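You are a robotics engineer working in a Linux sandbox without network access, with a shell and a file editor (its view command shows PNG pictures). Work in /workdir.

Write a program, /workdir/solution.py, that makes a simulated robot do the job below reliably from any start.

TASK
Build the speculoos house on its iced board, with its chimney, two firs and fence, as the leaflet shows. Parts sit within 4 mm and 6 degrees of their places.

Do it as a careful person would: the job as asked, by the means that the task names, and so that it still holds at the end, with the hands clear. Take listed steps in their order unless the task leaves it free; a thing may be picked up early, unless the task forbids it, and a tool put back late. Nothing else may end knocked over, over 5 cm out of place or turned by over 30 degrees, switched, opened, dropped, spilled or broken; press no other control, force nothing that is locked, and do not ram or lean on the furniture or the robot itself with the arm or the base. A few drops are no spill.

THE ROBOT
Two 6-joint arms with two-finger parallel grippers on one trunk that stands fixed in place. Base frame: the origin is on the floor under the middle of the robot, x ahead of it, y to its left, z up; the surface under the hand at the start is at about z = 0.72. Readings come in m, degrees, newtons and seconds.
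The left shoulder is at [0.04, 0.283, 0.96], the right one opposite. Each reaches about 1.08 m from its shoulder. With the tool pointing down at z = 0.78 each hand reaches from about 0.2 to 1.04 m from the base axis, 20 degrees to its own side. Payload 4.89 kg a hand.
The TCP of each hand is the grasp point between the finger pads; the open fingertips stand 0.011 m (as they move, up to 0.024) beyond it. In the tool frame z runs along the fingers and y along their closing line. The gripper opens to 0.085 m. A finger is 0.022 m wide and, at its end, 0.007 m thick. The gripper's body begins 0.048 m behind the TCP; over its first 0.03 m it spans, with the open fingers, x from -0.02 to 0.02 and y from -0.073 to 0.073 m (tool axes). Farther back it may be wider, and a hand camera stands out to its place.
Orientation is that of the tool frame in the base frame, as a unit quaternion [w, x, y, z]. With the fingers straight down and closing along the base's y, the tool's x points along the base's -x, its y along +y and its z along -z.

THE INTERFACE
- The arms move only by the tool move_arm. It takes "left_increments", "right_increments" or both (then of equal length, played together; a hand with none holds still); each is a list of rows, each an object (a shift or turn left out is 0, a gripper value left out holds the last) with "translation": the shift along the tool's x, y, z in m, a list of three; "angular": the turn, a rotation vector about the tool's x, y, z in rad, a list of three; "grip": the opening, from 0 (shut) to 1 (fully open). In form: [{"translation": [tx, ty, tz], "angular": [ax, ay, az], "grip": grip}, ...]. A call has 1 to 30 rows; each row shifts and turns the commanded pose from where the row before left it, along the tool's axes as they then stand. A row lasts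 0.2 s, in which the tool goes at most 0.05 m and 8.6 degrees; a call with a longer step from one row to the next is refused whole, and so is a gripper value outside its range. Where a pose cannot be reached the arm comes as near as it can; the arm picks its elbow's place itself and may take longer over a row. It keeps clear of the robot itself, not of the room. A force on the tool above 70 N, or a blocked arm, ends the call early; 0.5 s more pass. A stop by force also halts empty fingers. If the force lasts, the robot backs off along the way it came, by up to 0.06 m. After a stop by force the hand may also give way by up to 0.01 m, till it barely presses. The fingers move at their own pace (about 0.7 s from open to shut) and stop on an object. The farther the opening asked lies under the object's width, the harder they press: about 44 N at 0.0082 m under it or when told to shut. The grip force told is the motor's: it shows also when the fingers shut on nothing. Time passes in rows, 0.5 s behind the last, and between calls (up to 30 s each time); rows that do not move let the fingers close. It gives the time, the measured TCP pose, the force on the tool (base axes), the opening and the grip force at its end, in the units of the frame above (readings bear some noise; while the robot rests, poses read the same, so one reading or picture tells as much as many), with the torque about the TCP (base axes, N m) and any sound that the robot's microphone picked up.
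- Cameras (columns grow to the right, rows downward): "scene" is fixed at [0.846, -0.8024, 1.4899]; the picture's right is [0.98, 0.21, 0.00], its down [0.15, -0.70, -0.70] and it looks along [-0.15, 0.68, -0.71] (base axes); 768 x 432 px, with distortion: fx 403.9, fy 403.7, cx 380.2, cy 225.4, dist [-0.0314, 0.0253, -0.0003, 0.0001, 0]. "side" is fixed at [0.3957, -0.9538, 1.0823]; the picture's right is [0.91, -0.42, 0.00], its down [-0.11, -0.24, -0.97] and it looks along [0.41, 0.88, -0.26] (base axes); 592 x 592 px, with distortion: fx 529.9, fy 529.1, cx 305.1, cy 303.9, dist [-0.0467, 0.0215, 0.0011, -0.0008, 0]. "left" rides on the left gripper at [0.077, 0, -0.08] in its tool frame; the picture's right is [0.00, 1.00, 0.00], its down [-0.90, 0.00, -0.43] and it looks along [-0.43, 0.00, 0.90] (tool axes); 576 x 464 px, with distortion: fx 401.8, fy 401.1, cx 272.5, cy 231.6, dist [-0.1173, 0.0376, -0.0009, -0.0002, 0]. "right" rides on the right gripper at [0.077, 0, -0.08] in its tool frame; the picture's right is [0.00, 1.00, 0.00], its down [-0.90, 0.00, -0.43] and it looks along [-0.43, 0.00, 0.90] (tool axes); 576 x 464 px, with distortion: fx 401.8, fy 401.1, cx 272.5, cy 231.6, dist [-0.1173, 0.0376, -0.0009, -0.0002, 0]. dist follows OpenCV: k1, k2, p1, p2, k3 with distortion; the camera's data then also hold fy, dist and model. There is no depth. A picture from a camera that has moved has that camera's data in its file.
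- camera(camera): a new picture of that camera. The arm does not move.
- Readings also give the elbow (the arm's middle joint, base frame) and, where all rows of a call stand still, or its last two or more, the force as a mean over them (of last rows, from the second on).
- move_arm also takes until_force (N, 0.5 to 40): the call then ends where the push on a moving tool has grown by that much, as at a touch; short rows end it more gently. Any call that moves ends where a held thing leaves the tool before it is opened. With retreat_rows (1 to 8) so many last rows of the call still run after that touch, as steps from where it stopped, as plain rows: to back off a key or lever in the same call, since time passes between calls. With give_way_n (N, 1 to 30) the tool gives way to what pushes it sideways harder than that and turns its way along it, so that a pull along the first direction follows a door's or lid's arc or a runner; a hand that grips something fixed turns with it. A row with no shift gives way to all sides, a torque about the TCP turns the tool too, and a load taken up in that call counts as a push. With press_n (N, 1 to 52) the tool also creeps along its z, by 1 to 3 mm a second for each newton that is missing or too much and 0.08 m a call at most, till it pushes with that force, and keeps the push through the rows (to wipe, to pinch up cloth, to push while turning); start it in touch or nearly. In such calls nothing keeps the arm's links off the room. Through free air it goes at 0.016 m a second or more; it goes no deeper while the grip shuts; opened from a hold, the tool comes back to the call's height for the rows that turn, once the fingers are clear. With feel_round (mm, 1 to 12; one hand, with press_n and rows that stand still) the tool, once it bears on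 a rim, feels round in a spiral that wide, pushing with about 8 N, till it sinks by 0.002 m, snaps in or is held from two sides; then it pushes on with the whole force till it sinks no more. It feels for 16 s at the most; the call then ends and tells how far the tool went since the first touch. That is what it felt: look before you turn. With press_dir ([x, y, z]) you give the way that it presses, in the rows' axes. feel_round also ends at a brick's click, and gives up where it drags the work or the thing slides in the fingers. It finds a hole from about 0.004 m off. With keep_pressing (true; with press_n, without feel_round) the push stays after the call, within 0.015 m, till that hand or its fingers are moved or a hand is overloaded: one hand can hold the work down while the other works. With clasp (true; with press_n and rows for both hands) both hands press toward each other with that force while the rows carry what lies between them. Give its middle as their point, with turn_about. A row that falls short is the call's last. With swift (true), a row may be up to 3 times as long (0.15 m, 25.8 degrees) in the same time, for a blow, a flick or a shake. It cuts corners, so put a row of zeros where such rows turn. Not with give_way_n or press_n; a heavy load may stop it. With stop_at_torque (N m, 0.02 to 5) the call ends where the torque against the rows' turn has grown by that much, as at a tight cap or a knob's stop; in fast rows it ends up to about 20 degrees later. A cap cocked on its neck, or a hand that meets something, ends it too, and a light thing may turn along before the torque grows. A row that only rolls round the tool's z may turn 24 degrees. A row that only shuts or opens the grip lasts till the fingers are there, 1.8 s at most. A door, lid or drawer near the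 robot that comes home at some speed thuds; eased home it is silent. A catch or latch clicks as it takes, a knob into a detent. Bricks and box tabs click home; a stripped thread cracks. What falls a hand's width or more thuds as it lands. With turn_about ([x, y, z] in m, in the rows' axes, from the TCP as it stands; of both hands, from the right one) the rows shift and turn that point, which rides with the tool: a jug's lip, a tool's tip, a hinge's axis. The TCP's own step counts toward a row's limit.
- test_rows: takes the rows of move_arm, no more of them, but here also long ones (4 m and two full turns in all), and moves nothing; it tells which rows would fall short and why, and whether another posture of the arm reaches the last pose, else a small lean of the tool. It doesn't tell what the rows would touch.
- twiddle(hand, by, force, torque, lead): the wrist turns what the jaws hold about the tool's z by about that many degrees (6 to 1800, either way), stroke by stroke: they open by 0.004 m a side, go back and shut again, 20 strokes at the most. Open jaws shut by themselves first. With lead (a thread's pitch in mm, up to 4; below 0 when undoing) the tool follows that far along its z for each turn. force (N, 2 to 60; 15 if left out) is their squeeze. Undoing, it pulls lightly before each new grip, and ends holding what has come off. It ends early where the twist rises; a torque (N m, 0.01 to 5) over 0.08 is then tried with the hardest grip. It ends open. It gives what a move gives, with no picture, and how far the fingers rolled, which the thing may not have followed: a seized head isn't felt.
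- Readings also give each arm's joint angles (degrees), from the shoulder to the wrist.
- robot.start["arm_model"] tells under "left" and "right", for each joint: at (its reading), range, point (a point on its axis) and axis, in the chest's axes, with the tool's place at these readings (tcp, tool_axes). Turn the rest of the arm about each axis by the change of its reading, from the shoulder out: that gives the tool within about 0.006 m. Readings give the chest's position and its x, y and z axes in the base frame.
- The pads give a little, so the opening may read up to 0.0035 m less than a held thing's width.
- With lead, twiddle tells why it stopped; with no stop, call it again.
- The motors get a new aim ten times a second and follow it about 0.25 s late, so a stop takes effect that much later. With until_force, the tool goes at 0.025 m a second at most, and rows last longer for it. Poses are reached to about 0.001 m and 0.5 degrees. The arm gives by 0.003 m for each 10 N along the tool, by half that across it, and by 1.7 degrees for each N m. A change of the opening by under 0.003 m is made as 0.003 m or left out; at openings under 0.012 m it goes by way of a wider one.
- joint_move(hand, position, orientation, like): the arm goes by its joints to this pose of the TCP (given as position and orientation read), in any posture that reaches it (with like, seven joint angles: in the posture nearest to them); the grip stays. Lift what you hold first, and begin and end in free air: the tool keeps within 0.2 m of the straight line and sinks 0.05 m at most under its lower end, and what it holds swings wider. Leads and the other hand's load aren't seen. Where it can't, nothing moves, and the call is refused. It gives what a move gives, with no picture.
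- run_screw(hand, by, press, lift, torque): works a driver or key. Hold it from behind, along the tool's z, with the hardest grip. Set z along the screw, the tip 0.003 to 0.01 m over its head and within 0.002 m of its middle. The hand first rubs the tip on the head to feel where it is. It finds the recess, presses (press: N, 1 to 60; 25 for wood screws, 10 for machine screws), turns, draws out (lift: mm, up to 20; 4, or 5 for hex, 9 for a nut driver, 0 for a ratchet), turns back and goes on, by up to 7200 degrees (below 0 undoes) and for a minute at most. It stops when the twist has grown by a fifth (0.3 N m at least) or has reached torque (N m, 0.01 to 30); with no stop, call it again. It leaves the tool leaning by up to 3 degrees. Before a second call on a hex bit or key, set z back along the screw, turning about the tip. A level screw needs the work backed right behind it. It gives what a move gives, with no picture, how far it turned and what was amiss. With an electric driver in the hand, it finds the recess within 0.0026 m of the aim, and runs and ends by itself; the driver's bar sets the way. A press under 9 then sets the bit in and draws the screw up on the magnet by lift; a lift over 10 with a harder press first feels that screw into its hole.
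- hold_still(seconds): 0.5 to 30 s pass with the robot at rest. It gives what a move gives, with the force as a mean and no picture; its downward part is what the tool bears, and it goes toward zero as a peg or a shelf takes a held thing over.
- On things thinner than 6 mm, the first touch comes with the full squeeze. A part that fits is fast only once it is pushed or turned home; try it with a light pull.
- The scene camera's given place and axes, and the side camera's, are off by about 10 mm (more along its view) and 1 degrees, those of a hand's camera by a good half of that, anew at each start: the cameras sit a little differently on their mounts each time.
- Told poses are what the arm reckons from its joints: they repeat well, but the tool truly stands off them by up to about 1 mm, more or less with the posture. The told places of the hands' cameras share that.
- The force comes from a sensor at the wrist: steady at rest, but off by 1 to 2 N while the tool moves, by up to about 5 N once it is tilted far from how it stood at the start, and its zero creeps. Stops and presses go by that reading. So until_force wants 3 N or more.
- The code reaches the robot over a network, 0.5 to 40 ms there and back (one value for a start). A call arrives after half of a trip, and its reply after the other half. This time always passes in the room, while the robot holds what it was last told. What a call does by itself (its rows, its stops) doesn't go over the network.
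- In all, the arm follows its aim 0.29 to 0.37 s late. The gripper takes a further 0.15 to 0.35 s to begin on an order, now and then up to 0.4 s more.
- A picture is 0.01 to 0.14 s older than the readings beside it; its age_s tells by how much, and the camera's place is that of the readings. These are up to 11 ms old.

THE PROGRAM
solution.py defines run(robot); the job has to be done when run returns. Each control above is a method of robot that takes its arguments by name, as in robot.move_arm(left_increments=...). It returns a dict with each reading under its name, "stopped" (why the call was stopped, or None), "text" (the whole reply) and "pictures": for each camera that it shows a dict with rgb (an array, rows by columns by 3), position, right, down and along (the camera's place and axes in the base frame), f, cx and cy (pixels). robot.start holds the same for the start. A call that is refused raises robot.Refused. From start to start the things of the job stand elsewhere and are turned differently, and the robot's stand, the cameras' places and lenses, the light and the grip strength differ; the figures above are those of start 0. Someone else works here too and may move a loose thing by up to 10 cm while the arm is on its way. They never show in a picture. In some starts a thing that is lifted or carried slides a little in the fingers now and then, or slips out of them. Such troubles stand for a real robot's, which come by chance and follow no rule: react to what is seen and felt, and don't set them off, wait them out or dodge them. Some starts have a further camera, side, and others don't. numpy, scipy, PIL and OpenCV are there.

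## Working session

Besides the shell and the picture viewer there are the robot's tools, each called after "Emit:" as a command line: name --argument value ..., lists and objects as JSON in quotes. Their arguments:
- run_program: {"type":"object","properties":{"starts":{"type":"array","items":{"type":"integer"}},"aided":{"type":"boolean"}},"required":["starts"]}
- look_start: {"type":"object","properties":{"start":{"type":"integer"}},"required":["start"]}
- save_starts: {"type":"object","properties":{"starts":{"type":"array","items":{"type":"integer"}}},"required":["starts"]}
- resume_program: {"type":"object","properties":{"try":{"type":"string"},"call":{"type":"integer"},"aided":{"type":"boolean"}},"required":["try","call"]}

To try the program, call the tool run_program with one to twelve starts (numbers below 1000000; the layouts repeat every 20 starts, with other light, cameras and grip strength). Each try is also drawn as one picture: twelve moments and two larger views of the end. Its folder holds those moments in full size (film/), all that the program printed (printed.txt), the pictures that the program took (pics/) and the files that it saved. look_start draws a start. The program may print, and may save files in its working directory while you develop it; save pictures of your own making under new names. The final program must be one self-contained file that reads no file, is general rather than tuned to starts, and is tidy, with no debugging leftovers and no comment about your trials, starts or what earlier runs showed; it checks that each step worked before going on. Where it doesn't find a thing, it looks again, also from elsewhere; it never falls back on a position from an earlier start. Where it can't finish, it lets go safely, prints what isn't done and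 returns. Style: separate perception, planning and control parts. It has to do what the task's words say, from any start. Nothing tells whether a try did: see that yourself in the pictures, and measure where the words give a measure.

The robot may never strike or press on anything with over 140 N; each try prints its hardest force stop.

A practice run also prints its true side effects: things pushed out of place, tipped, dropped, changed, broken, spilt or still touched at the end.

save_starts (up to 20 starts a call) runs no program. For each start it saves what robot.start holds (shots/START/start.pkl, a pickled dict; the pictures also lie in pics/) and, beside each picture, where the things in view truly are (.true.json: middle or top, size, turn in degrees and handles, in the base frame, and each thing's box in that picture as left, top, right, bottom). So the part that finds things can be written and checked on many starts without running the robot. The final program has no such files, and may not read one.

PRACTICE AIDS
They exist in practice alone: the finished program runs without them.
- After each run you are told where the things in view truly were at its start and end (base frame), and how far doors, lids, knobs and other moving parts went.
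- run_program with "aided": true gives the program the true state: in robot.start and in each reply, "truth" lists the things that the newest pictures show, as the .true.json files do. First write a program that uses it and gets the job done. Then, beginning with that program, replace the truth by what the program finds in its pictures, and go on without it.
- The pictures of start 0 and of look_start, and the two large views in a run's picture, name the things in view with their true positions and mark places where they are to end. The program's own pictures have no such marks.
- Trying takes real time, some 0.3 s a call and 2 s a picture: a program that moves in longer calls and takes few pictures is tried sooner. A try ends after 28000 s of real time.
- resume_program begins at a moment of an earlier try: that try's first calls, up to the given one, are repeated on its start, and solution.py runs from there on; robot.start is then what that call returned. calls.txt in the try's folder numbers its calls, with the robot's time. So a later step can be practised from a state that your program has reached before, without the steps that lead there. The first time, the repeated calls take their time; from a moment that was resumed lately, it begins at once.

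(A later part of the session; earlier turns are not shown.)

Emit:
run_program --starts '[101,102,103,104,105,107,109,111,113,116,117,118]' --aided true

```text
start 101: the program ran to its end; ended at 724 s after 482 calls; force stops 0; side effects: none; picture: runs/013_start101/film.png
truly, at the start (base frame, m): iced cake board middle [0.746, 0.063, 0.731], turned -93.0 degrees; door gable middle [0.781, 0.365, 0.791], turned -88.0 degrees; window gable middle [0.831, 0.367, 0.791], turned -88.0 degrees; biscuit side wall middle [0.731, 0.363, 0.767], turned -88.0 degrees; biscuit fence middle [0.624, 0.405, 0.749], turned -88.0 degrees; biscuit roof half middle [0.652, -0.31, 0.741], turned -90.0 degrees; forked fir half middle [0.718, -0.205, 0.766], turned -90.0 degrees; pointed fir half middle [0.818, -0.205, 0.773], turned -90.0 degrees; biscuit side wall middle [0.681, 0.361, 0.767], turned -88.0 degrees; biscuit fence middle [0.628, 0.313, 0.749], turned -88.0 degrees; biscuit roof half middle [0.782, -0.31, 0.741], turned -90.0 degrees; forked fir half middle [0.668, -0.205, 0.766], turned -90.0 degrees; pointed fir half middle [0.768, -0.205, 0.773], turned -90.0 degrees; biscuit chimney middle [0.627, -0.171, 0.751], turned 93.0 degrees; biscuit wall rack middle [0.726, 0.363, 0.731], turned -88.0 degrees; biscuit roof rack middle [0.718, -0.26, 0.731], turned -90.0 degrees
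truly, at the end (base frame, m): iced cake board middle [0.746, 0.063, 0.731], turned -93.0 degrees; door gable middle [0.733, 0.064, 0.794], turned 87.0 degrees; window gable middle [0.813, 0.06, 0.794], turned 87.0 degrees; biscuit side wall middle [0.776, 0.104, 0.77], turned 177.0 degrees; biscuit fence middle [0.671, 0.129, 0.752], turned 87.0 degrees; biscuit roof half middle [0.776, 0.104, 0.835], turned 87.0 degrees; forked fir half middle [0.769, -0.056, 0.769], turned -93.0 degrees; pointed fir half middle [0.751, 0.181, 0.776], turned 177.0 degrees; biscuit side wall middle [0.77, 0.018, 0.77], turned 177.0 degrees; biscuit fence middle [0.665, 0.004, 0.752], turned -93.0 degrees; biscuit roof half middle [0.772, 0.02, 0.835], turned -93.0 degrees; forked fir half middle [0.751, 0.181, 0.769], turned -93.0 degrees; pointed fir half middle [0.769, -0.056, 0.776], turned 177.0 degrees; biscuit chimney middle [0.773, 0.062, 0.873], turned -93.0 degrees

cpu 30 s, robot 724 s, 94 pictures

start 102: the program ran to its end; ended at 734 s after 508 calls; force stops 0; side effects: none; picture: runs/013_start102/film.png
truly, at the start (base frame, m): iced cake board middle [0.707, -0.005, 0.731], turned -88.0 degrees; door gable middle [0.723, 0.313, 0.791], turned -89.0 degrees; window gable middle [0.773, 0.314, 0.791], turned -89.0 degrees; biscuit side wall middle [0.673, 0.312, 0.767], turned -89.0 degrees; biscuit fence middle [0.567, 0.356, 0.749], turned -89.0 degrees; biscuit roof half middle [0.581, -0.346, 0.741], turned 110.0 degrees; forked fir half middle [0.672, -0.24, 0.766], turned -90.0 degrees; pointed fir half middle [0.772, -0.24, 0.773], turned -90.0 degrees; biscuit side wall middle [0.623, 0.311, 0.767], turned -89.0 degrees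; biscuit fence middle [0.569, 0.264, 0.749], turned -89.0 degrees; biscuit roof half middle [0.8, -0.365, 0.741], turned 60.0 degrees; forked fir half middle [0.622, -0.24, 0.766], turned -90.0 degrees; pointed fir half middle [0.722, -0.24, 0.773], turned -90.0 degrees; biscuit chimney middle [0.587, -0.246, 0.751], turned 177.0 degrees; biscuit roof rack middle [0.672, -0.295, 0.731], turned -90.0 degrees; biscuit wall rack middle [0.668, 0.312, 0.731], turned -89.0 degrees
truly, at the end (base frame, m): iced cake board middle [0.707, -0.005, 0.731], turned -88.0 degrees; door gable middle [0.695, -0.006, 0.794], turned 92.0 degrees; window gable middle [0.775, -0.003, 0.794], turned 92.0 degrees; biscuit side wall middle [0.736, -0.047, 0.77], turned -178.0 degrees; biscuit fence middle [0.627, 0.056, 0.752], turned 92.0 degrees; biscuit roof half middle [0.733, 0.038, 0.835], turned 92.0 degrees; forked fir half middle [0.74, -0.121, 0.769], turned -88.0 degrees; pointed fir half middle [0.704, 0.113, 0.776], turned -178.0 degrees; biscuit side wall middle [0.733, 0.039, 0.77], turned -178.0 degrees; biscuit fence middle [0.631, -0.069, 0.752], turned -88.0 degrees; biscuit roof half middle [0.737, -0.046, 0.835], turned -88.0 degrees; forked fir half middle [0.704, 0.112, 0.769], turned -88.0 degrees; pointed fir half middle [0.74, -0.122, 0.776], turned -178.0 degrees; biscuit chimney middle [0.735, -0.004, 0.873], turned -88.0 degrees; yellow t-shirt middle [0.661, 0.555, 0.755], its own corners (two of the hem, then the upper outer ends) [[0.574, 0.534, 0.729], [0.655, 0.519, 0.722], [0.739, 0.484, 0.721], [0.62, 0.639, 0.727]], the middle of its top edge [0.746, 0.59, 0.731], 21% lying open; red napkin middle [0.648, -0.522, 0.736], its own corners [[0.632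, -0.458, 0.722], [0.589, -0.554, 0.74], [0.631, -0.661, 0.716], [0.744, -0.5, 0.721]], 32% lying open
 305.5 SETBACK Setback the roof had moved
cpu 31 s, robot 734 s, 96 pictures

start 103: the program ran to its end; ended at 818 s after 615 calls; force stops 0; side effects: none; picture: runs/013_start103/film.png
truly, at the start (base frame, m): iced cake board middle [0.609, 0.056, 0.731], turned 146.0 degrees; door gable middle [0.727, 0.35, 0.791], turned -90.0 degrees; window gable middle [0.777, 0.35, 0.791], turned -90.0 degrees; biscuit side wall middle [0.677, 0.35, 0.767], turned -90.0 degrees; biscuit fence middle [0.572, 0.396, 0.749], turned -90.0 degrees; biscuit roof half middle [0.518, -0.28, 0.74], turned 136.0 degrees; forked fir half middle [0.672, -0.19, 0.766], turned -90.0 degrees; pointed fir half middle [0.772, -0.19, 0.773], turned -90.0 degrees; biscuit side wall middle [0.627, 0.35, 0.767], turned -90.0 degrees; biscuit fence middle [0.572, 0.304, 0.749], turned -90.0 degrees; biscuit roof half middle [0.817, -0.31, 0.74], turned -70.0 degrees; forked fir half middle [0.622, -0.19, 0.766], turned -90.0 degrees; pointed fir half middle [0.722, -0.19, 0.773], turned -90.0 degrees; biscuit chimney middle [0.53, -0.171, 0.746], turned -20.0 degrees; biscuit roof rack middle [0.672, -0.245, 0.731], turned -90.0 degrees; biscuit wall rack middle [0.672, 0.35, 0.731], turned -90.0 degrees
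truly, at the end (base frame, m): iced cake board middle [0.609, 0.056, 0.731], turned 146.0 degrees; door gable middle [0.616, 0.066, 0.794], turned 146.0 degrees; window gable middle [0.571, 0.0, 0.794], turned 146.0 degrees; biscuit side wall middle [0.629, 0.009, 0.77], turned -124.0 degrees; biscuit fence middle [0.601, 0.156, 0.752], turned 146.0 degrees; biscuit roof half middle [0.559, 0.058, 0.835], turned 146.0 degrees; forked fir half middle [0.708, -0.01, 0.769], turned 146.0 degrees; pointed fir half middle [0.707, -0.009, 0.776], turned -124.0 degrees; biscuit side wall middle [0.558, 0.057, 0.77], turned -124.0 degrees; biscuit fence middle [0.704, 0.086, 0.756], turned 146.0 degrees; biscuit roof half middle [0.629, 0.011, 0.835], turned -34.0 degrees; forked fir half middle [0.494, 0.097, 0.769], turned 146.0 degrees; pointed fir half middle [0.494, 0.097, 0.776], turned -124.0 degrees; biscuit chimney middle [0.594, 0.034, 0.873], turned -34.0 degrees; yellow t-shirt middle [0.661, 0.605, 0.755], its own corners (two of the hem, then the upper outer ends) [[0.574, 0.584, 0.729], [0.655, 0.569, 0.722], [0.739, 0.534, 0.721], [0.62, 0.689, 0.727]], the middle of its top edge [0.746, 0.64, 0.731], 21% lying open; red napkin middle [0.648, -0.472, 0.736], its own corners [[0.632, -0.408, 0.722], [0.589, -0.504, 0.74], [0.631, -0.611, 0.716], [0.744, -0.45, 0.721]], 32% lying open
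 249.5 SETBACK Setback the window gable did not go in
cpu 32 s, robot 818 s, 99 pictures

start 104: the program ran to its end; ended at 359 s after 273 calls; force stops 0; side effects: none; picture: runs/013_start104/film.png
truly, at the start (base frame, m): iced cake board middle [0.603, -0.03, 0.731], turned 86.0 degrees; door gable middle [0.734, 0.268, 0.791], turned -89.0 degrees; window gable middle [0.784, 0.269, 0.791], turned -89.0 degrees; biscuit side wall middle [0.684, 0.267, 0.767], turned -89.0 degrees; biscuit fence middle [0.578, 0.31, 0.749], turned -89.0 degrees; biscuit roof half middle [0.617, -0.393, 0.741], turned -86.0 degrees; forked fir half middle [0.675, -0.284, 0.766], turned -86.0 degrees; pointed fir half middle [0.775, -0.278, 0.773], turned -86.0 degrees; biscuit side wall middle [0.634, 0.266, 0.767], turned -89.0 degrees; biscuit fence middle [0.58, 0.218, 0.749], turned -89.0 degrees; biscuit roof half middle [0.747, -0.385, 0.741], turned -86.0 degrees; forked fir half middle [0.625, -0.287, 0.766], turned -86.0 degrees; pointed fir half middle [0.725, -0.281, 0.773], turned -86.0 degrees; biscuit chimney middle [0.482, -0.322, 0.742], turned -47.0 degrees; biscuit roof rack middle [0.679, -0.339, 0.731], turned -86.0 degrees; biscuit wall rack middle [0.679, 0.267, 0.731], turned -89.0 degrees
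truly, at the end (base frame, m): iced cake board middle [0.603, -0.03, 0.731], turned 86.0 degrees; door gable middle [0.615, -0.032, 0.794], turned -93.0 degrees; window gable middle [0.54, -0.027, 0.794], turned -94.0 degrees; biscuit side wall middle [0.573, -0.072, 0.77], turned -4.0 degrees; biscuit fence middle [0.579, 0.31, 0.749], turned -89.0 degrees; biscuit roof half middle [0.617, -0.393, 0.741], turned -86.0 degrees; forked fir half middle [0.675, -0.284, 0.766], turned -86.0 degrees; pointed fir half middle [0.775, -0.278, 0.773], turned -86.0 degrees; biscuit side wall middle [0.637, 0.264, 0.767], turned -88.0 degrees; biscuit fence middle [0.581, 0.218, 0.749], turned -89.0 degrees; biscuit roof half middle [0.747, -0.385, 0.741], turned -86.0 degrees; forked fir half middle [0.625, -0.287, 0.766], turned -86.0 degrees; pointed fir half middle [0.725, -0.281, 0.773], turned -86.0 degrees; biscuit chimney middle [0.482, -0.322, 0.742], turned -47.0 degrees; biscuit wall rack middle [0.68, 0.267, 0.731], turned -89.0 degrees; yellow t-shirt middle [0.661, 0.505, 0.755], its own corners (two of the hem, then the upper outer ends) [[0.574, 0.484, 0.729], [0.655, 0.469, 0.722], [0.739, 0.434, 0.721], [0.62, 0.589, 0.727]], the middle of its top edge [0.746, 0.54, 0.731], 21% lying open
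 308.5 SETBACK Setback the side wall did not go in
 343.1 SETBACK Setback the side wall had moved
 358.5 SETBACK Setback the side wall had moved
Not done: the side wall had moved
cpu 17 s, robot 358 s, 45 pictures

start 105: the program ran to its end; ended at 510 s after 405 calls; force stops 0; side effects: none; picture: runs/013_start105/film.png
truly, at the start (base frame, m): iced cake board middle [0.577, -0.195, 0.731], turned 0.0 degrees; door gable middle [0.724, 0.167, 0.791], turned -90.0 degrees; window gable middle [0.774, 0.167, 0.791], turned -90.0 degrees; biscuit side wall middle [0.674, 0.166, 0.767], turned -90.0 degrees; biscuit fence middle [0.569, 0.212, 0.749], turned -90.0 degrees; biscuit roof half middle [0.546, -0.481, 0.741], turned -110.0 degrees; forked fir half middle [0.667, -0.379, 0.766], turned -91.0 degrees; pointed fir half middle [0.767, -0.381, 0.773], turned -91.0 degrees; biscuit side wall middle [0.624, 0.166, 0.767], turned -90.0 degrees; biscuit fence middle [0.569, 0.12, 0.749], turned -90.0 degrees; biscuit roof half middle [0.767, -0.491, 0.741], turned 5.0 degrees; forked fir half middle [0.617, -0.378, 0.766], turned -91.0 degrees; pointed fir half middle [0.717, -0.38, 0.773], turned -91.0 degrees; biscuit chimney middle [0.532, -0.361, 0.746], turned -14.0 degrees; biscuit roof rack middle [0.666, -0.434, 0.731], turned -91.0 degrees; biscuit wall rack middle [0.669, 0.166, 0.731], turned -90.0 degrees
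truly, at the end (base frame, m): iced cake board middle [0.576, -0.195, 0.731], turned 0.0 degrees; door gable middle [0.575, -0.207, 0.794], turned 0.0 degrees; window gable middle [0.753, 0.114, 0.791], turned -77.0 degrees; biscuit side wall middle [0.674, 0.166, 0.767], turned -90.0 degrees; biscuit fence middle [0.569, 0.212, 0.749], turned -90.0 degrees; biscuit roof half middle [0.546, -0.481, 0.741], turned -110.0 degrees; forked fir half middle [0.667, -0.379, 0.766], turned -91.0 degrees; pointed fir half middle [0.767, -0.381, 0.773], turned -91.0 degrees; biscuit side wall middle [0.624, 0.166, 0.767], turned -90.0 degrees; biscuit fence middle [0.569, 0.12, 0.749], turned -90.0 degrees; biscuit roof half middle [0.767, -0.491, 0.741], turned 5.0 degrees; forked fir half middle [0.617, -0.378, 0.766], turned -91.0 degrees; pointed fir half middle [0.717, -0.38, 0.773], turned -91.0 degrees; biscuit chimney middle [0.532, -0.361, 0.746], turned -14.0 degrees; biscuit wall rack middle [0.669, 0.166, 0.731], turned -90.0 degrees; yellow t-shirt middle [0.661, 0.405, 0.755], its own corners (two of the hem, then the upper outer ends) [[0.574, 0.384, 0.729], [0.655, 0.369, 0.722], [0.739, 0.334, 0.721], [0.62, 0.489, 0.727]], the middle of its top edge [0.746, 0.44, 0.731], 21% lying open
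 190.4 SETBACK Setback the door gable did not go in
 306.2 SETBACK Setback the door gable did not go in
 463.4 SETBACK Setback the window gable did not go in
 500.6    !! heard: thud
 502.7 SETBACK Setback the left hand was stopped: stopped in row 5 (left hand): the held thing left the tool; the commanded pose is now the measured o
 508.4 SETBACK LOST the window gable fell
Not done: the window gable fell
cpu 15 s, robot 510 s, 41 pictures

start 107: the program ran to its end; ended at 632 s after 421 calls; force stops 0; side effects: none; picture: runs/013_start107/film.png
truly, at the start (base frame, m): iced cake board middle [0.753, 0.065, 0.731], turned -83.0 degrees; door gable middle [0.877, 0.35, 0.791], turned -90.0 degrees; window gable middle [0.927, 0.35, 0.791], turned -90.0 degrees; biscuit side wall middle [0.827, 0.35, 0.767], turned -90.0 degrees; biscuit fence middle [0.722, 0.396, 0.749], turned -90.0 degrees; biscuit roof half middle [0.755, -0.302, 0.741], turned -93.0 degrees; forked fir half middle [0.825, -0.201, 0.766], turned -93.0 degrees; pointed fir half middle [0.925, -0.205, 0.773], turned -93.0 degrees; biscuit side wall middle [0.777, 0.35, 0.767], turned -90.0 degrees; biscuit fence middle [0.722, 0.304, 0.749], turned -90.0 degrees; biscuit roof half middle [0.885, -0.309, 0.741], turned -93.0 degrees; forked fir half middle [0.775, -0.198, 0.766], turned -93.0 degrees; pointed fir half middle [0.875, -0.203, 0.773], turned -93.0 degrees; biscuit chimney middle [0.739, -0.192, 0.751], turned 26.0 degrees; biscuit wall rack middle [0.822, 0.35, 0.731], turned -90.0 degrees; biscuit roof rack middle [0.823, -0.255, 0.731], turned -93.0 degrees
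truly, at the end (base frame, m): iced cake board middle [0.753, 0.064, 0.731], turned -83.0 degrees; door gable middle [0.741, 0.062, 0.794], turned 96.0 degrees; window gable middle [0.821, 0.072, 0.794], turned 96.0 degrees; biscuit side wall middle [0.785, 0.025, 0.77], turned -173.0 degrees; biscuit fence middle [0.722, 0.396, 0.749], turned -90.0 degrees; biscuit roof half middle [0.754, -0.301, 0.741], turned -93.0 degrees; forked fir half middle [0.825, -0.201, 0.766], turned -93.0 degrees; pointed fir half middle [0.925, -0.205, 0.773], turned -93.0 degrees; biscuit side wall middle [0.776, 0.111, 0.77], turned -173.0 degrees; biscuit fence middle [0.722, 0.304, 0.749], turned -90.0 degrees; biscuit roof half middle [0.885, -0.309, 0.741], turned -93.0 degrees; forked fir half middle [0.775, -0.198, 0.766], turned -93.0 degrees; pointed fir half middle [0.875, -0.203, 0.773], turned -93.0 degrees; biscuit chimney middle [0.739, -0.192, 0.751], turned 26.0 degrees; biscuit roof rack middle [0.823, -0.255, 0.731], turned -93.0 degrees; red napkin middle [0.798, -0.472, 0.736], its own corners [[0.782, -0.408, 0.722], [0.739, -0.504, 0.74], [0.781, -0.611, 0.716], [0.894, -0.45, 0.721]], 32% lying open
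 327.6 SETBACK Setback the side wall did not go in
 491.7 SETBACK Setback the board had moved
 553.0 SETBACK Setback the board had moved
 612.1 SETBACK Setback the board had moved
Not done: the board had moved
cpu 21 s, robot 632 s, 61 pictures

start 109: the program ran to its end; ended at 795 s after 557 calls; force stops 0; side effects: none; picture: runs/013_start109/film.png
truly, at the start (base frame, m): iced cake board middle [0.789, -0.002, 0.731], turned -88.0 degrees; door gable middle [0.825, 0.287, 0.791], turned -94.0 degrees; window gable middle [0.875, 0.284, 0.791], turned -94.0 degrees; biscuit side wall middle [0.776, 0.29, 0.767], turned -94.0 degrees; biscuit fence middle [0.674, 0.343, 0.749], turned -94.0 degrees; biscuit roof half middle [0.627, -0.367, 0.74], turned 118.0 degrees; forked fir half middle [0.772, -0.24, 0.766], turned -90.0 degrees; pointed fir half middle [0.872, -0.24, 0.773], turned -90.0 degrees; biscuit side wall middle [0.726, 0.294, 0.767], turned -94.0 degrees; biscuit fence middle [0.668, 0.252, 0.749], turned -94.0 degrees; biscuit roof half middle [0.837, -0.345, 0.741], turned -90.0 degrees; forked fir half middle [0.722, -0.24, 0.766], turned -90.0 degrees; pointed fir half middle [0.822, -0.24, 0.773], turned -90.0 degrees; biscuit chimney middle [0.669, -0.24, 0.751], turned -90.0 degrees; biscuit roof rack middle [0.772, -0.295, 0.731], turned -90.0 degrees; red napkin middle [0.748, -0.522, 0.736], its own corners [[0.732, -0.458, 0.722], [0.689, -0.554, 0.74], [0.731, -0.661, 0.716], [0.844, -0.5, 0.721]], 32% lying open
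truly, at the end (base frame, m): iced cake board middle [0.789, -0.003, 0.731], turned -88.0 degrees; door gable middle [0.778, -0.002, 0.794], turned 92.0 degrees; window gable middle [0.858, 0.0, 0.794], turned 92.0 degrees; biscuit side wall middle [0.819, -0.045, 0.77], turned -178.0 degrees; biscuit fence middle [0.71, 0.056, 0.752], turned 91.0 degrees; biscuit roof half middle [0.815, 0.041, 0.835], turned 92.0 degrees; forked fir half middle [0.823, -0.12, 0.769], turned -88.0 degrees; pointed fir half middle [0.822, -0.12, 0.776], turned -178.0 degrees; biscuit side wall middle [0.816, 0.041, 0.77], turned -178.0 degrees; biscuit fence middle [0.713, -0.067, 0.752], turned 92.0 degrees; biscuit roof half middle [0.818, -0.043, 0.835], turned -88.0 degrees; forked fir half middle [0.785, 0.115, 0.769], turned -88.0 degrees; pointed fir half middle [0.785, 0.115, 0.776], turned -178.0 degrees; biscuit chimney middle [0.818, -0.001, 0.873], turned -88.0 degrees
 336.3 SETBACK Setback the board had moved
cpu 33 s, robot 795 s, 100 pictures

start 111: the program ran to its end; ended at 250 s after 181 calls; force stops 0; side effects: none; picture: runs/013_start111/film.png
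truly, at the start (base frame, m): iced cake board middle [0.783, -0.089, 0.731], turned -99.0 degrees; door gable middle [0.823, 0.222, 0.791], turned -85.0 degrees; window gable middle [0.873, 0.227, 0.791], turned -85.0 degrees; biscuit side wall middle [0.773, 0.217, 0.767], turned -85.0 degrees; biscuit fence middle [0.664, 0.254, 0.749], turned -85.0 degrees; biscuit roof half middle [0.603, -0.451, 0.739], turned 121.0 degrees; forked fir half middle [0.772, -0.34, 0.766], turned -90.0 degrees; pointed fir half middle [0.872, -0.34, 0.773], turned -90.0 degrees; biscuit side wall middle [0.723, 0.213, 0.767], turned -85.0 degrees; biscuit fence middle [0.673, 0.162, 0.749], turned -85.0 degrees; biscuit roof half middle [0.753, -0.484, 0.741], turned 96.0 degrees; forked fir half middle [0.722, -0.34, 0.766], turned -90.0 degrees; pointed fir half middle [0.822, -0.34, 0.773], turned -90.0 degrees; biscuit chimney middle [0.657, -0.306, 0.751], turned -113.0 degrees; biscuit roof rack middle [0.772, -0.395, 0.731], turned -90.0 degrees; biscuit wall rack middle [0.768, 0.217, 0.731], turned -85.0 degrees
truly, at the end (base frame, m): iced cake board middle [0.782, -0.09, 0.731], turned -99.0 degrees; door gable middle [0.771, -0.088, 0.794], turned -99.0 degrees; window gable middle [0.85, -0.1, 0.794], turned -99.0 degrees; biscuit side wall middle [0.773, 0.217, 0.767], turned -85.0 degrees; biscuit fence middle [0.664, 0.254, 0.749], turned -85.0 degrees; biscuit roof half middle [0.603, -0.451, 0.739], turned 121.0 degrees; forked fir half middle [0.772, -0.34, 0.766], turned -90.0 degrees; pointed fir half middle [0.872, -0.34, 0.773], turned -90.0 degrees; biscuit side wall middle [0.718, 0.209, 0.767], turned -85.0 degrees; biscuit fence middle [0.673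, 0.162, 0.749], turned -85.0 degrees; biscuit roof half middle [0.753, -0.484, 0.741], turned 96.0 degrees; forked fir half middle [0.722, -0.34, 0.766], turned -90.0 degrees; pointed fir half middle [0.822, -0.34, 0.773], turned -90.0 degrees; biscuit chimney middle [0.657, -0.306, 0.751], turned -113.0 degrees; biscuit wall rack middle [0.768, 0.217, 0.731], turned -85.0 degrees; yellow t-shirt middle [0.761, 0.455, 0.755], its own corners (two of the hem, then the upper outer ends) [[0.674, 0.434, 0.729], [0.754, 0.42, 0.722], [0.839, 0.384, 0.721], [0.72, 0.539, 0.727]], the middle of its top edge [0.845, 0.49, 0.731], 21% lying open
 243.1    !! heard: thud
 244.1 SETBACK Setback the right hand was stopped: stopped in row 5 (right hand): the held thing left the tool; the commanded pose is now the measured
 248.5 SETBACK LOST the side wall fell
Not done: the side wall fell
cpu 13 s, robot 250 s, 32 pictures

start 113: the program ran to its end; ended at 780 s after 588 calls; force stops 0; side effects: none; picture: runs/013_start113/film.png
truly, at the start (base frame, m): iced cake board middle [0.678, 0.013, 0.731], turned -94.0 degrees; door gable middle [0.726, 0.304, 0.791], turned -94.0 degrees; window gable middle [0.775, 0.301, 0.791], turned -94.0 degrees; biscuit side wall middle [0.676, 0.307, 0.767], turned -94.0 degrees; biscuit fence middle [0.574, 0.36, 0.749], turned -94.0 degrees; biscuit roof half middle [0.514, -0.364, 0.739], turned -29.0 degrees; forked fir half middle [0.669, -0.239, 0.766], turned -86.0 degrees; pointed fir half middle [0.769, -0.232, 0.773], turned -86.0 degrees; biscuit side wall middle [0.626, 0.311, 0.767], turned -94.0 degrees; biscuit fence middle [0.568, 0.268, 0.749], turned -94.0 degrees; biscuit roof half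 middle [0.742, -0.339, 0.741], turned -86.0 degrees; forked fir half middle [0.619, -0.243, 0.766], turned -86.0 degrees; pointed fir half middle [0.719, -0.235, 0.773], turned -86.0 degrees; biscuit chimney middle [0.553, -0.208, 0.751], turned 70.0 degrees; biscuit roof rack middle [0.673, -0.294, 0.731], turned -86.0 degrees; biscuit wall rack middle [0.671, 0.308, 0.731], turned -94.0 degrees
truly, at the end (base frame, m): iced cake board middle [0.678, 0.013, 0.731], turned -94.0 degrees; door gable middle [0.666, 0.014, 0.794], turned 86.0 degrees; window gable middle [0.746, 0.008, 0.794], turned 86.0 degrees; biscuit side wall middle [0.71, 0.053, 0.771], turned 176.0 degrees; biscuit fence middle [0.574, 0.36, 0.749], turned -94.0 degrees; biscuit roof half middle [0.709, 0.053, 0.835], turned 86.0 degrees; forked fir half middle [0.668, -0.24, 0.766], turned -85.0 degrees; pointed fir half middle [0.769, -0.231, 0.773], turned -86.0 degrees; biscuit side wall middle [0.703, -0.032, 0.77], turned 176.0 degrees; biscuit fence middle [0.568, 0.268, 0.749], turned -94.0 degrees; biscuit roof half middle [0.705, -0.031, 0.835], turned -94.0 degrees; forked fir half middle [0.7, -0.106, 0.769], turned -94.0 degrees; pointed fir half middle [0.719, -0.235, 0.773], turned -86.0 degrees; biscuit chimney middle [0.706, 0.011, 0.873], turned 86.0 degrees; biscuit roof rack middle [0.673, -0.294, 0.731], turned -86.0 degrees; speculoos house leaflet middle [0.934, 0.002, 0.853], turned -89.0 degrees
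 408.0 SETBACK Setback the roof had moved
 535.2 SETBACK Setback the chimney did not go in
 722.9 SETBACK Setback the forked fir did not go in
 762.7 SETBACK Setback the forked fir had moved
 780.2 SETBACK Setback the forked fir had moved
Not done: the forked fir had moved
cpu 26 s, robot 780 s, 83 pictures

start 116: the program ran to its end; ended at 120 s after 78 calls; force stops 0; side effects: none; picture: runs/013_start116/film.png
truly, at the start (base frame, m): iced cake board middle [0.751, 0.04, 0.731], turned 177.0 degrees; door gable middle [0.875, 0.351, 0.791], turned -82.0 degrees; window gable middle [0.924, 0.358, 0.791], turned -82.0 degrees; biscuit side wall middle [0.825, 0.345, 0.767], turned -82.0 degrees; biscuit fence middle [0.715, 0.376, 0.749], turned -82.0 degrees; biscuit roof half middle [0.653, -0.288, 0.739], turned -103.0 degrees; forked fir half middle [0.819, -0.175, 0.766], turned -92.0 degrees; pointed fir half middle [0.919, -0.178, 0.773], turned -92.0 degrees; biscuit side wall middle [0.776, 0.338, 0.767], turned -82.0 degrees; biscuit fence middle [0.727, 0.285, 0.749], turned -82.0 degrees; biscuit roof half middle [0.907, -0.304, 0.741], turned -14.0 degrees; forked fir half middle [0.769, -0.174, 0.766], turned -92.0 degrees; pointed fir half middle [0.869, -0.177, 0.773], turned -92.0 degrees; biscuit chimney middle [0.716, -0.172, 0.751], turned -92.0 degrees; biscuit wall rack middle [0.82, 0.344, 0.731], turned -82.0 degrees; biscuit roof rack middle [0.817, -0.23, 0.731], turned -92.0 degrees
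truly, at the end (base frame, m): iced cake board middle [0.751, 0.04, 0.731], turned 177.0 degrees; door gable middle [0.875, 0.351, 0.791], turned -82.0 degrees; window gable middle [0.924, 0.358, 0.791], turned -82.0 degrees; biscuit side wall middle [0.825, 0.345, 0.767], turned -82.0 degrees; biscuit fence middle [0.715, 0.376, 0.749], turned -82.0 degrees; biscuit roof half middle [0.653, -0.288, 0.739], turned -103.0 degrees; forked fir half middle [0.819, -0.175, 0.766], turned -92.0 degrees; pointed fir half middle [0.919, -0.178, 0.773], turned -92.0 degrees; biscuit side wall middle [0.776, 0.338, 0.767], turned -82.0 degrees; biscuit fence middle [0.727, 0.285, 0.749], turned -82.0 degrees; biscuit roof half middle [0.907, -0.304, 0.741], turned -14.0 degrees; forked fir half middle [0.769, -0.174, 0.766], turned -92.0 degrees; pointed fir half middle [0.869, -0.177, 0.773], turned -92.0 degrees; biscuit chimney middle [0.716, -0.172, 0.751], turned -92.0 degrees; biscuit roof rack middle [0.817, -0.23, 0.731], turned -92.0 degrees; speculoos house leaflet middle [1.092, 0.04, 0.853], turned -90.0 degrees
The roof rack was not found.
 117.8 SETBACK LOST the door gable cannot be found
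Not done: the door gable cannot be found
cpu 11 s, robot 120 s, 23 pictures

start 117: the program ran to its end; ended at 394 s after 271 calls; force stops 0; side effects: none; picture: runs/013_start117/film.png
truly, at the start (base frame, m): iced cake board middle [0.846, -0.079, 0.731], turned -87.0 degrees; door gable middle [0.877, 0.2, 0.791], turned -90.0 degrees; window gable middle [0.927, 0.2, 0.791], turned -90.0 degrees; biscuit side wall middle [0.827, 0.2, 0.767], turned -90.0 degrees; biscuit fence middle [0.722, 0.246, 0.749], turned -90.0 degrees; biscuit roof half middle [0.7, -0.456, 0.741], turned 105.0 degrees; forked fir half middle [0.822, -0.34, 0.766], turned -90.0 degrees; pointed fir half middle [0.922, -0.34, 0.773], turned -90.0 degrees; biscuit side wall middle [0.777, 0.2, 0.767], turned -90.0 degrees; biscuit fence middle [0.722, 0.154, 0.749], turned -90.0 degrees; biscuit roof half middle [0.961, -0.496, 0.741], turned 178.0 degrees; forked fir half middle [0.772, -0.34, 0.766], turned -90.0 degrees; pointed fir half middle [0.872, -0.34, 0.773], turned -90.0 degrees; biscuit chimney middle [0.729, -0.325, 0.751], turned 41.0 degrees; biscuit roof rack middle [0.822, -0.395, 0.731], turned -90.0 degrees
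truly, at the end (base frame, m): iced cake board middle [0.846, -0.079, 0.731], turned -87.0 degrees; door gable middle [0.834, -0.08, 0.794], turned -87.0 degrees; window gable middle [0.915, -0.076, 0.794], turned -87.0 degrees; biscuit side wall middle [0.872, -0.035, 0.771], turned 3.0 degrees; biscuit fence middle [0.722, 0.246, 0.749], turned -90.0 degrees; biscuit roof half middle [0.87, -0.036, 0.835], turned 93.0 degrees; forked fir half middle [0.822, -0.34, 0.766], turned -90.0 degrees; pointed fir half middle [0.922, -0.34, 0.773], turned -90.0 degrees; biscuit side wall middle [0.877, -0.121, 0.77], turned -177.0 degrees; biscuit fence middle [0.722, 0.154, 0.749], turned -90.0 degrees; biscuit roof half middle [0.878, -0.12, 0.835], turned -87.0 degrees; forked fir half middle [0.772, -0.34, 0.766], turned -90.0 degrees; pointed fir half middle [0.872, -0.34, 0.773], turned -90.0 degrees; biscuit chimney middle [0.729, -0.325, 0.751], turned 41.0 degrees; speculoos house leaflet middle [1.082, -0.043, 0.853], turned -93.0 degrees; biscuit roof rack middle [0.822, -0.395, 0.731], turned -90.0 degrees
The chimney was not found.
 391.8 SETBACK LOST no hand can bring a chimney to its place
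Not done: no hand can bring a chimney to its place
cpu 19 s, robot 394 s, 55 pictures

start 118: the program ran to its end; ended at 368 s after 249 calls; force stops 0; side effects: none; picture: runs/013_start118/film.png
truly, at the start (base frame, m): iced cake board middle [0.701, 0.014, 0.731], turned -91.0 degrees; door gable middle [0.719, 0.315, 0.791], turned -88.0 degrees; window gable middle [0.769, 0.317, 0.791], turned -88.0 degrees; biscuit side wall middle [0.67, 0.313, 0.767], turned -88.0 degrees; biscuit fence middle [0.563, 0.354, 0.749], turned -88.0 degrees; biscuit roof half middle [0.607, -0.345, 0.741], turned -90.0 degrees; forked fir half middle [0.672, -0.24, 0.766], turned -90.0 degrees; pointed fir half middle [0.772, -0.24, 0.773], turned -90.0 degrees; biscuit side wall middle [0.62, 0.311, 0.767], turned -88.0 degrees; biscuit fence middle [0.567, 0.263, 0.749], turned -88.0 degrees; biscuit roof half middle [0.737, -0.345, 0.741], turned -90.0 degrees; forked fir half middle [0.622, -0.24, 0.766], turned -90.0 degrees; pointed fir half middle [0.722, -0.24, 0.773], turned -90.0 degrees; biscuit chimney middle [0.435, -0.289, 0.742], turned -30.0 degrees; biscuit roof rack middle [0.672, -0.295, 0.731], turned -90.0 degrees; biscuit wall rack middle [0.665, 0.313, 0.731], turned -88.0 degrees
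truly, at the end (base frame, m): iced cake board middle [0.701, 0.014, 0.731], turned -91.0 degrees; door gable middle [0.689, 0.015, 0.794], turned 90.0 degrees; window gable middle [0.769, 0.014, 0.794], turned 89.0 degrees; biscuit side wall middle [0.729, -0.029, 0.77], turned 180.0 degrees; biscuit fence middle [0.563, 0.354, 0.749], turned -88.0 degrees; biscuit roof half middle [0.729, 0.056, 0.835], turned 89.0 degrees; forked fir half middle [0.672, -0.24, 0.766], turned -90.0 degrees; pointed fir half middle [0.772, -0.24, 0.773], turned -90.0 degrees; biscuit side wall middle [0.73, 0.057, 0.77], turned 179.0 degrees; biscuit fence middle [0.567, 0.263, 0.749], turned -88.0 degrees; biscuit roof half middle [0.729, -0.028, 0.835], turned -91.0 degrees; forked fir half middle [0.622, -0.24, 0.766], turned -90.0 degrees; pointed fir half middle [0.722, -0.24, 0.773], turned -90.0 degrees; biscuit chimney middle [0.435, -0.289, 0.742], turned -30.0 degrees; speculoos house leaflet middle [0.936, 0.081, 0.853], turned -92.0 degrees; biscuit roof rack middle [0.672, -0.295, 0.731], turned -90.0 degrees
The chimney was not found.
 366.1 SETBACK LOST no hand can bring a chimney to its place
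Not done: no hand can bring a chimney to its place
cpu 18 s, robot 368 s, 55 pictures
```

```bash
cd /workdir
mkdir -p keep/src_013 && cp src/*.py keep/src_013/
for s in 101 102 103 104 105 107 109 111 113 116 117 118; do echo "== $s"; grep -E "TRUE in hand|SETBACK|!!|PUT BACK" runs/013_start$s/trace.txt | cut -c1-130; done
```

```text
== 101
 103.9    TRUE in hand door gable [ 0.4 -0.5 -0.1  0.8  0.1]
 148.9    TRUE in hand window gable [ 0.2  0.3 -0.2 -0.4  0.1]
 193.0    TRUE in hand side wall [ 0.5  0.1  0.  -0.2 -0.3]
 239.8    TRUE in hand side wall [-0.3  0.5  0.3 -0.1  0.2]
 285.9    TRUE in hand roof [-0.2  0.   0.9 -0.3 -0.3]
 298.0    TRUE in hand roof [ 0.3 -1.9  1.  -0.1  0.2]
 340.4    TRUE in hand roof [ 1.6 -0.4  1.3 -1.4  0.3]
 344.8    TRUE in hand roof [2.1 0.3 0.6 1.  0. ]
 378.9    TRUE in hand chimney [-0.7  0.7  1.1 -1.   0. ]
 388.6    TRUE in hand chimney [-1.  -0.2  1.4  0.7 -0.1]
 437.2    TRUE in hand forked fir [-0.2 -0.2 -0.   0.6  0.5]
 490.7    TRUE in hand forked fir [ 1.9  0.1  0.3 -0.  -0.4]
 531.0    TRUE in hand pointed fir [ 1.2  0.2  0.5 -0.1  0.2]
 581.9    TRUE in hand pointed fir [ 1.4  0.3 -0.1 -0.1  0.3]
 605.0    TRUE in hand pointed fir [ 0.8 -1.4  0.4 -0.2  0.1]
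 646.1    TRUE in hand fence [ 0.5 -0.5  0.3 -0.  -0.1]
 690.6    TRUE in hand fence [ 0.1 -0.3  0.3 -0.3 -0.4]
== 102
 101.1    TRUE in hand door gable [ 1.1 -0.3 -0.1 -0.2 -0.3]
 113.1    TRUE in hand door gable [-0.6 -0.3  0.5  0.4 -0.1]
 167.3    TRUE in hand window gable [ 1.1 -0.2 -0.2 -0.2 -0.1]
 177.2    TRUE in hand window gable [-0.5 -0.7  0.2 -0.3 -0.2]
 221.3    TRUE in hand side wall [ 1.1  0.4  0.2  0.8 -0.5]
 264.6    TRUE in hand side wall [ 0.7 -0.   0.8 -0.4 -0.5]
 286.4    TRUE in hand side wall [ 1.1 -2.   0.6 -0.2  0.3]
 305.5 SETBACK Setback the roof had moved
 327.4    TRUE in hand roof [-0.8 -0.5  1.4 -0.5  0.2]
 380.2    TRUE in hand roof [-1.2 -0.4  1.5 -1.  -0.7]
 387.1    TRUE in hand roof [-2.1  0.1  1.5  0.8 -0.1]
 423.2    TRUE in hand chimney [-0.3  0.2  0.7 -1.   0.1]
 428.7    TRUE in hand chimney [-0.6 -0.6  0.6  0.8  0.2]
 463.0    TRUE in hand forked fir [-0.6  0.1  0.5 -0.2  0.4]
 507.7    TRUE in hand forked fir [-0.5  0.4 -0.1 -0.1  0.4]
 543.8    TRUE in hand pointed fir [-0.1  0.5  0.3 -0.2 -0. ]
 591.8    TRUE in hand pointed fir [-0.2  0.1  0.2 -0.2  0.1]
 647.6    TRUE in hand fence [ 1.  -0.  -0.  -0.1 -0.1]
 673.0    TRUE in hand fence [0.7 0.2 0.6 1.8 0.1]
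 682.3    TRUE in hand fence [ 1.1  0.  -0.2 -0.2  0.1]
 703.9    TRUE in hand fence [-0.7  0.2 -0.2 -0.1  0.2]
== 103
 122.0    TRUE in hand door gable [-0.1  0.2  0.3 -0.1 -0.3]
 171.0    TRUE in hand window gable [-0.6 -0.2 -0.4 -0.   0.4]
 182.4    TRUE in hand window gable [-0.3 -0.1  3.2 -0.4  0.2]
 239.8    TRUE in hand window gable [-2.   0.   2.5  0.7 -0.2]
 249.5 SETBACK Setback the window gable did not go in
 249.5 PUT BACK
 261.0    TRUE in hand window gable [-1.3  0.5  5.4 -0.3 -0.4]
 286.1    TRUE in hand window gable [-0.4 -0.  -0.2 -0.4  0.2]
 335.6    TRUE in hand side wall [-0.2 -0.2  0.4 -0.  -0. ]
 381.9    TRUE in hand side wall [-0.3 -0.3 -0.3 -0.1  0. ]
 438.9    TRUE in hand roof [ 0.1 -0.2  0.5  0.3  0. ]
 482.7    TRUE in hand roof [-1.2  0.1  0.8  0.   0.5]
 487.0    TRUE in hand roof [-1.8 -0.1  4.2 -5.9 -0.2]
 494.5    TRUE in hand roof [-2.  -0.1  1.7  0.1 -0.1]
 526.7    TRUE in hand chimney [-0.5 -0.2 -0.3  0.4 -0.1]
 563.2    TRUE in hand forked fir [ 0.8 -0.4 -0.6 -0.  -0.2]
 607.4    TRUE in hand forked fir [ 0.2 -0.  -0.3 -0.2 -0.2]
 648.6    TRUE in hand pointed fir [ 0.8 -0.3  0.9 -0.3 -0.2]
 701.4    TRUE in hand pointed fir [ 0.7 -0.5  0.7 -0.4 -0.5]
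 751.4    TRUE in hand fence [-0.1 -0.4  0.3 -0.1 -0.4]
 789.5    TRUE in hand fence [-0.2 -0.2  0.5 -0.   0.2]
 802.9    TRUE in hand fence [-0.7  0.2 -3.5  6.5  0.1]
== 104
 111.5    TRUE in hand door gable [-0.5  0.1 -0.2 -0.1 -0.3]
 146.8    TRUE in hand window gable [ 0.6 -0.3  0.2 -0.2  0.4]
 200.3    TRUE in hand side wall [ 1.   0.3 -0.3 -0.2 -0.2]
 209.1    TRUE in hand side wall [-0.6 -0.2  0.4  0.5 -0.1]
 249.3    TRUE in hand side wall [-0.6  0.5 -0.2 -0.2  0.1]
 253.9    TRUE in hand side wall [-2.4  0.1  0.4 -0.2 -0. ]
 263.2    TRUE in hand side wall [-1.8 -1.2 -1.3  1.9 -0. ]
 308.5 SETBACK Setback the side wall did not go in
 308.5 PUT BACK
 343.1 SETBACK Setback the side wall had moved
 358.5 SETBACK Setback the side wall had moved
== 105
 109.4    TRUE in hand door gable [ 1.2 -0.2 -0.6 -0.1  0.3]
 113.8    TRUE in hand door gable [ 1.6 -0.   3.1  0.6 -0.5]
 190.4 SETBACK Setback the door gable did not go in
 190.4 PUT BACK
 228.0    TRUE in hand door gable [-0.1 -0.4  0.4 -0.2 -0.3]
 232.5    TRUE in hand door gable [ 0.2 -0.4  5.4  0.7 -0.2]
 306.2 SETBACK Setback the door gable did not go in
 306.2 PUT BACK
 343.6    TRUE in hand door gable [ 0.3 -0.1  0.1 -0.3  0.5]
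 384.0    TRUE in hand window gable [ 0.4  0.1 18.5 -0.  -0.5]
 401.2    TRUE in hand window gable [-1.5 -0.2  9.8  0.6 -0. ]
 443.7    TRUE in hand window gable [-2.2 -1.1  8.6  2.7 -0.3]
 463.4 SETBACK Setback the window gable did not go in
 463.4 PUT BACK
 469.7    TRUE in hand window gable [-4.1 -0.6  8.3  2.8 -0.5]
 497.6    TRUE in hand window gable [ 0.1  0.5 -0.2  0.9 -0.4]
 500.6    !! heard: thud
 502.7 SETBACK Setback the left hand was stopped: stopped in row 5 (left hand): the held thing left the tool; the commanded pose i
 502.7 PUT BACK
 508.4 SETBACK LOST the window gable fell
== 107
 100.4    TRUE in hand door gable [-0.2 -0.4  0.5 -0.  -0.2]
 167.8    TRUE in hand window gable [-1.  -0.5 -0.1 -0.2 -0.2]
 191.0    TRUE in hand window gable [-1.4 -0.8 -0.8  1.5  0.1]
 210.5    TRUE in hand window gable [-1.  -0.  -2.2  3.8 -0. ]
 256.6    TRUE in hand side wall [-0.6 -0.1  0.2 -0.2 -0.4]
 272.0    TRUE in hand side wall [-0.1 -0.1  0.2  1.8  0.3]
 279.1    TRUE in hand side wall [ 0.4  0.7 -1.3  5.5 -0.2]
 294.8    TRUE in hand side wall [ 0.1  0.2 -3.2  6.7 -0.3]
 310.4    TRUE in hand side wall [ 0.3  0.4 -5.4  7.9  0.1]
 315.4    TRUE in hand side wall [ 0.   0.8 -4.8  4.5  0.1]
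 327.6 SETBACK Setback the side wall did not go in
 327.6 PUT BACK
 349.6    TRUE in hand side wall [-1.3  0.4 -6.9 -0.2 -0.3]
 370.3    TRUE in hand side wall [-0.4 -0.2 -0.2 -0.3 -0.4]
 386.6    TRUE in hand side wall [-0.5  0.7 -0.7  3.6 -0.1]
 391.9    TRUE in hand side wall [-1.3  0.4 -0.5 -0.4 -0.1]
 413.0    TRUE in hand side wall [-0.1 -0.   0.3 -0.2 -0.3]
 473.5    TRUE in hand roof [-0.3 -0.9  0.7 -0.5  0.5]
 491.7 SETBACK Setback the board had moved
 491.7 PUT BACK
 529.4    TRUE in hand roof [-1.  -1.1  0.4 -1.7 -0.8]
 539.1    TRUE in hand roof [-0.4 -0.8  0.6  1.2 -0.3]
 553.0 SETBACK Setback the board had moved
 553.0 PUT BACK
 562.9    TRUE in hand roof [-0.7 -0.6 -0.  -1.8 -0.8]
 591.9    TRUE in hand roof [-0.5 -1.4  0.1 -1.7 -0.5]
 600.6    TRUE in hand roof [-0.5 -0.5 -0.2  1.6 -0.4]
 612.1 SETBACK Setback the board had moved
 612.1 PUT BACK
 618.0    TRUE in hand roof [-0.3 -1.  -0.3 -0.1 -0.5]
 621.9    TRUE in hand roof [-1.  -1.3 -0.1 -1.8 -0.5]
== 109
 105.0    TRUE in hand door gable [ 0.1  0.2 -0.6 -0.1  0.4]
 148.9    TRUE in hand window gable [-1.2  0.1  0.  -0.4  0.1]
 224.2    TRUE in hand side wall [-1.   0.4  0.5 -0.1  0.1]
 271.9    TRUE in hand side wall [-1.   0.8  0.7 -0.3  0.2]
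 316.5    TRUE in hand roof [ 1.4  0.1 -0.1 -0.5 -0.4]
 336.3 SETBACK Setback the board had moved
 336.3 PUT BACK
 374.6    TRUE in hand roof [ 1.5  0.4  0.1 -0.3  0. ]
 430.1    TRUE in hand roof [-0.4  0.1  1.2 -0.5 -0.3]
 468.3    TRUE in hand chimney [ 0.4  0.1  0.4 -0.7  0.2]
 472.9    TRUE in hand chimney [-0.  -0.2  1.2  1.   0.5]
 508.4    TRUE in hand forked fir [-0.   0.8 -0.  -0.   0.1]
 551.7    TRUE in hand forked fir [ 0.6  0.5  0.2 -0.6  0.6]
 590.2    TRUE in hand pointed fir [ 0.8 -0.  -0.1 -0.2 -0.4]
 639.0    TRUE in hand pointed fir [ 0.7  0.2  0.7 -0.  -0.4]
 696.3    TRUE in hand fence [ 0.4  0.7  0.  -0.2 -0. ]
 740.9    TRUE in hand fence [-1.9 -0.2 -0.2 -0.2  0.1]
 780.2    TRUE in hand fence [-0.2 -0.1 -0.2 -0.2  0.3]
== 111
 109.1    TRUE in hand door gable [ 1.  -0.6  0.1 -0.2 -0.4]
 147.0    TRUE in hand window gable [-0.2  0.3  0.2 -0.3 -0.2]
 151.4    TRUE in hand window gable [ 1.1  0.4  2.6 -0.3  0.4]
 171.0    TRUE in hand window gable [ 0.9 -0.8  1.6  1.9 -0.2]
 193.7    TRUE in hand window gable [-0.9 -0.7 -1.   3.9 -0.2]
 241.2    TRUE in hand side wall [ 0.9  0.1 -0.1 -0.2 -0.2]
 243.1    !! heard: thud
 244.1 SETBACK Setback the right hand was stopped: stopped in row 5 (right hand): the held thing left the tool; the commanded pose
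 244.1 PUT BACK
 248.5 SETBACK LOST the side wall fell
== 113
 110.3    TRUE in hand door gable [-0.9  0.4  0.3 -0.1 -0. ]
 136.9    TRUE in hand door gable [-0.9 -1.3 -0.1  0.5  0.5]
 156.4    TRUE in hand door gable [-1.9 -0.6 -0.9  2.7  0.3]
 191.7    TRUE in hand window gable [ 0.   1.1  0.2 -0.4  0.1]
 200.5    TRUE in hand window gable [-0.3 -0.5  0.7 -0.3  0.1]
 254.4    TRUE in hand side wall [-1.1  0.1 -0.3 -0.1  0.3]
 309.1    TRUE in hand side wall [-0.1  0.6 -0.5 -0.2 -0.1]
 361.2    TRUE in hand roof [ 1.  -0.1  1.6 -1.2 -0.1]
 368.0    TRUE in hand roof [-0.3 -0.3  0.8  0.9  0.2]
 408.0 SETBACK Setback the roof had moved
 425.8    TRUE in hand roof [ 0.8 -0.2  0.9 -0.3  0.5]
 461.0    TRUE in hand chimney [ 0.3  0.2  0.5 -1.2  0.3]
 468.4    TRUE in hand chimney [0.5 0.1 0.8 0.8 0.6]
 471.3    TRUE in hand chimney [ 0.2  0.6  3.4  0.8 -0.4]
 535.2 SETBACK Setback the chimney did not go in
 535.2 PUT BACK
 569.6    TRUE in hand chimney [ 0.8  0.  -0.  -1.2  0.4]
 574.0    TRUE in hand chimney [ 0.9 -0.3 -0.2  0.8  0.1]
 607.1    TRUE in hand forked fir [ 0.3  0.4  0.3 -0.4  0.4]
 648.2    TRUE in hand forked fir [ 0.2  0.5 -0.1 -0.3 -0.2]
 650.4    TRUE in hand forked fir [ 0.3 -0.   3.5 -0.2 -0.2]
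 722.9 SETBACK Setback the forked fir did not go in
 722.9 PUT BACK
 762.7 SETBACK Setback the forked fir had moved
 780.2 SETBACK Setback the forked fir had moved
== 116
 117.8 SETBACK LOST the door gable cannot be found
== 117
 123.7    TRUE in hand door gable [-0.6  0.4 -0.1 -0.3 -0.8]
 162.5    TRUE in hand window gable [-1.5  0.9  1.3 -0.3 -0.5]
 217.8    TRUE in hand side wall [-0.8 -0.5  0.  -0.2  0. ]
 275.6    TRUE in hand side wall [-1.4  1.   0.8  1.  -0.1]
 281.7    TRUE in hand side wall [-0.8 -0.9  0.  -0.2 -0.2]
 330.0    TRUE in hand roof [-0.4  0.8 -0.1 -0.5 -0.3]
 372.4    TRUE in hand roof [ 0.1  0.1  0.6 -0.1 -0.4]
 391.8 SETBACK LOST no hand can bring a chimney to its place
== 118
 119.9    TRUE in hand door gable [-1.1 -0.1  0.1  0.7 -0.4]
 127.3    TRUE in hand door gable [ 1.   0.5 -0.2  0.5  0.3]
 163.0    TRUE in hand window gable [-1.  -0.1 -0.4 -0.4  0.5]
 169.8    TRUE in hand window gable [ 0.7  0.7  0.  -0.2 -0.1]
 206.1    TRUE in hand side wall [-1.3  0.1  0.1 -0.1 -0.3]
 220.9    TRUE in hand side wall [-0.4  1.8  0.6 -0.  -0.4]
 252.3    TRUE in hand side wall [-1.4 -0.6  0.4 -0.  -0.3]
 257.3    TRUE in hand side wall [-1.6  1.3 -0.  -0.1 -0.2]
 306.0    TRUE in hand roof [ 2.   0.9  0.1 -0.7  0.6]
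 350.7    TRUE in hand roof [-0.   0.3  0.6 -0.2 -0.2]
 366.1 SETBACK LOST no hand can bring a chimney to its place
```

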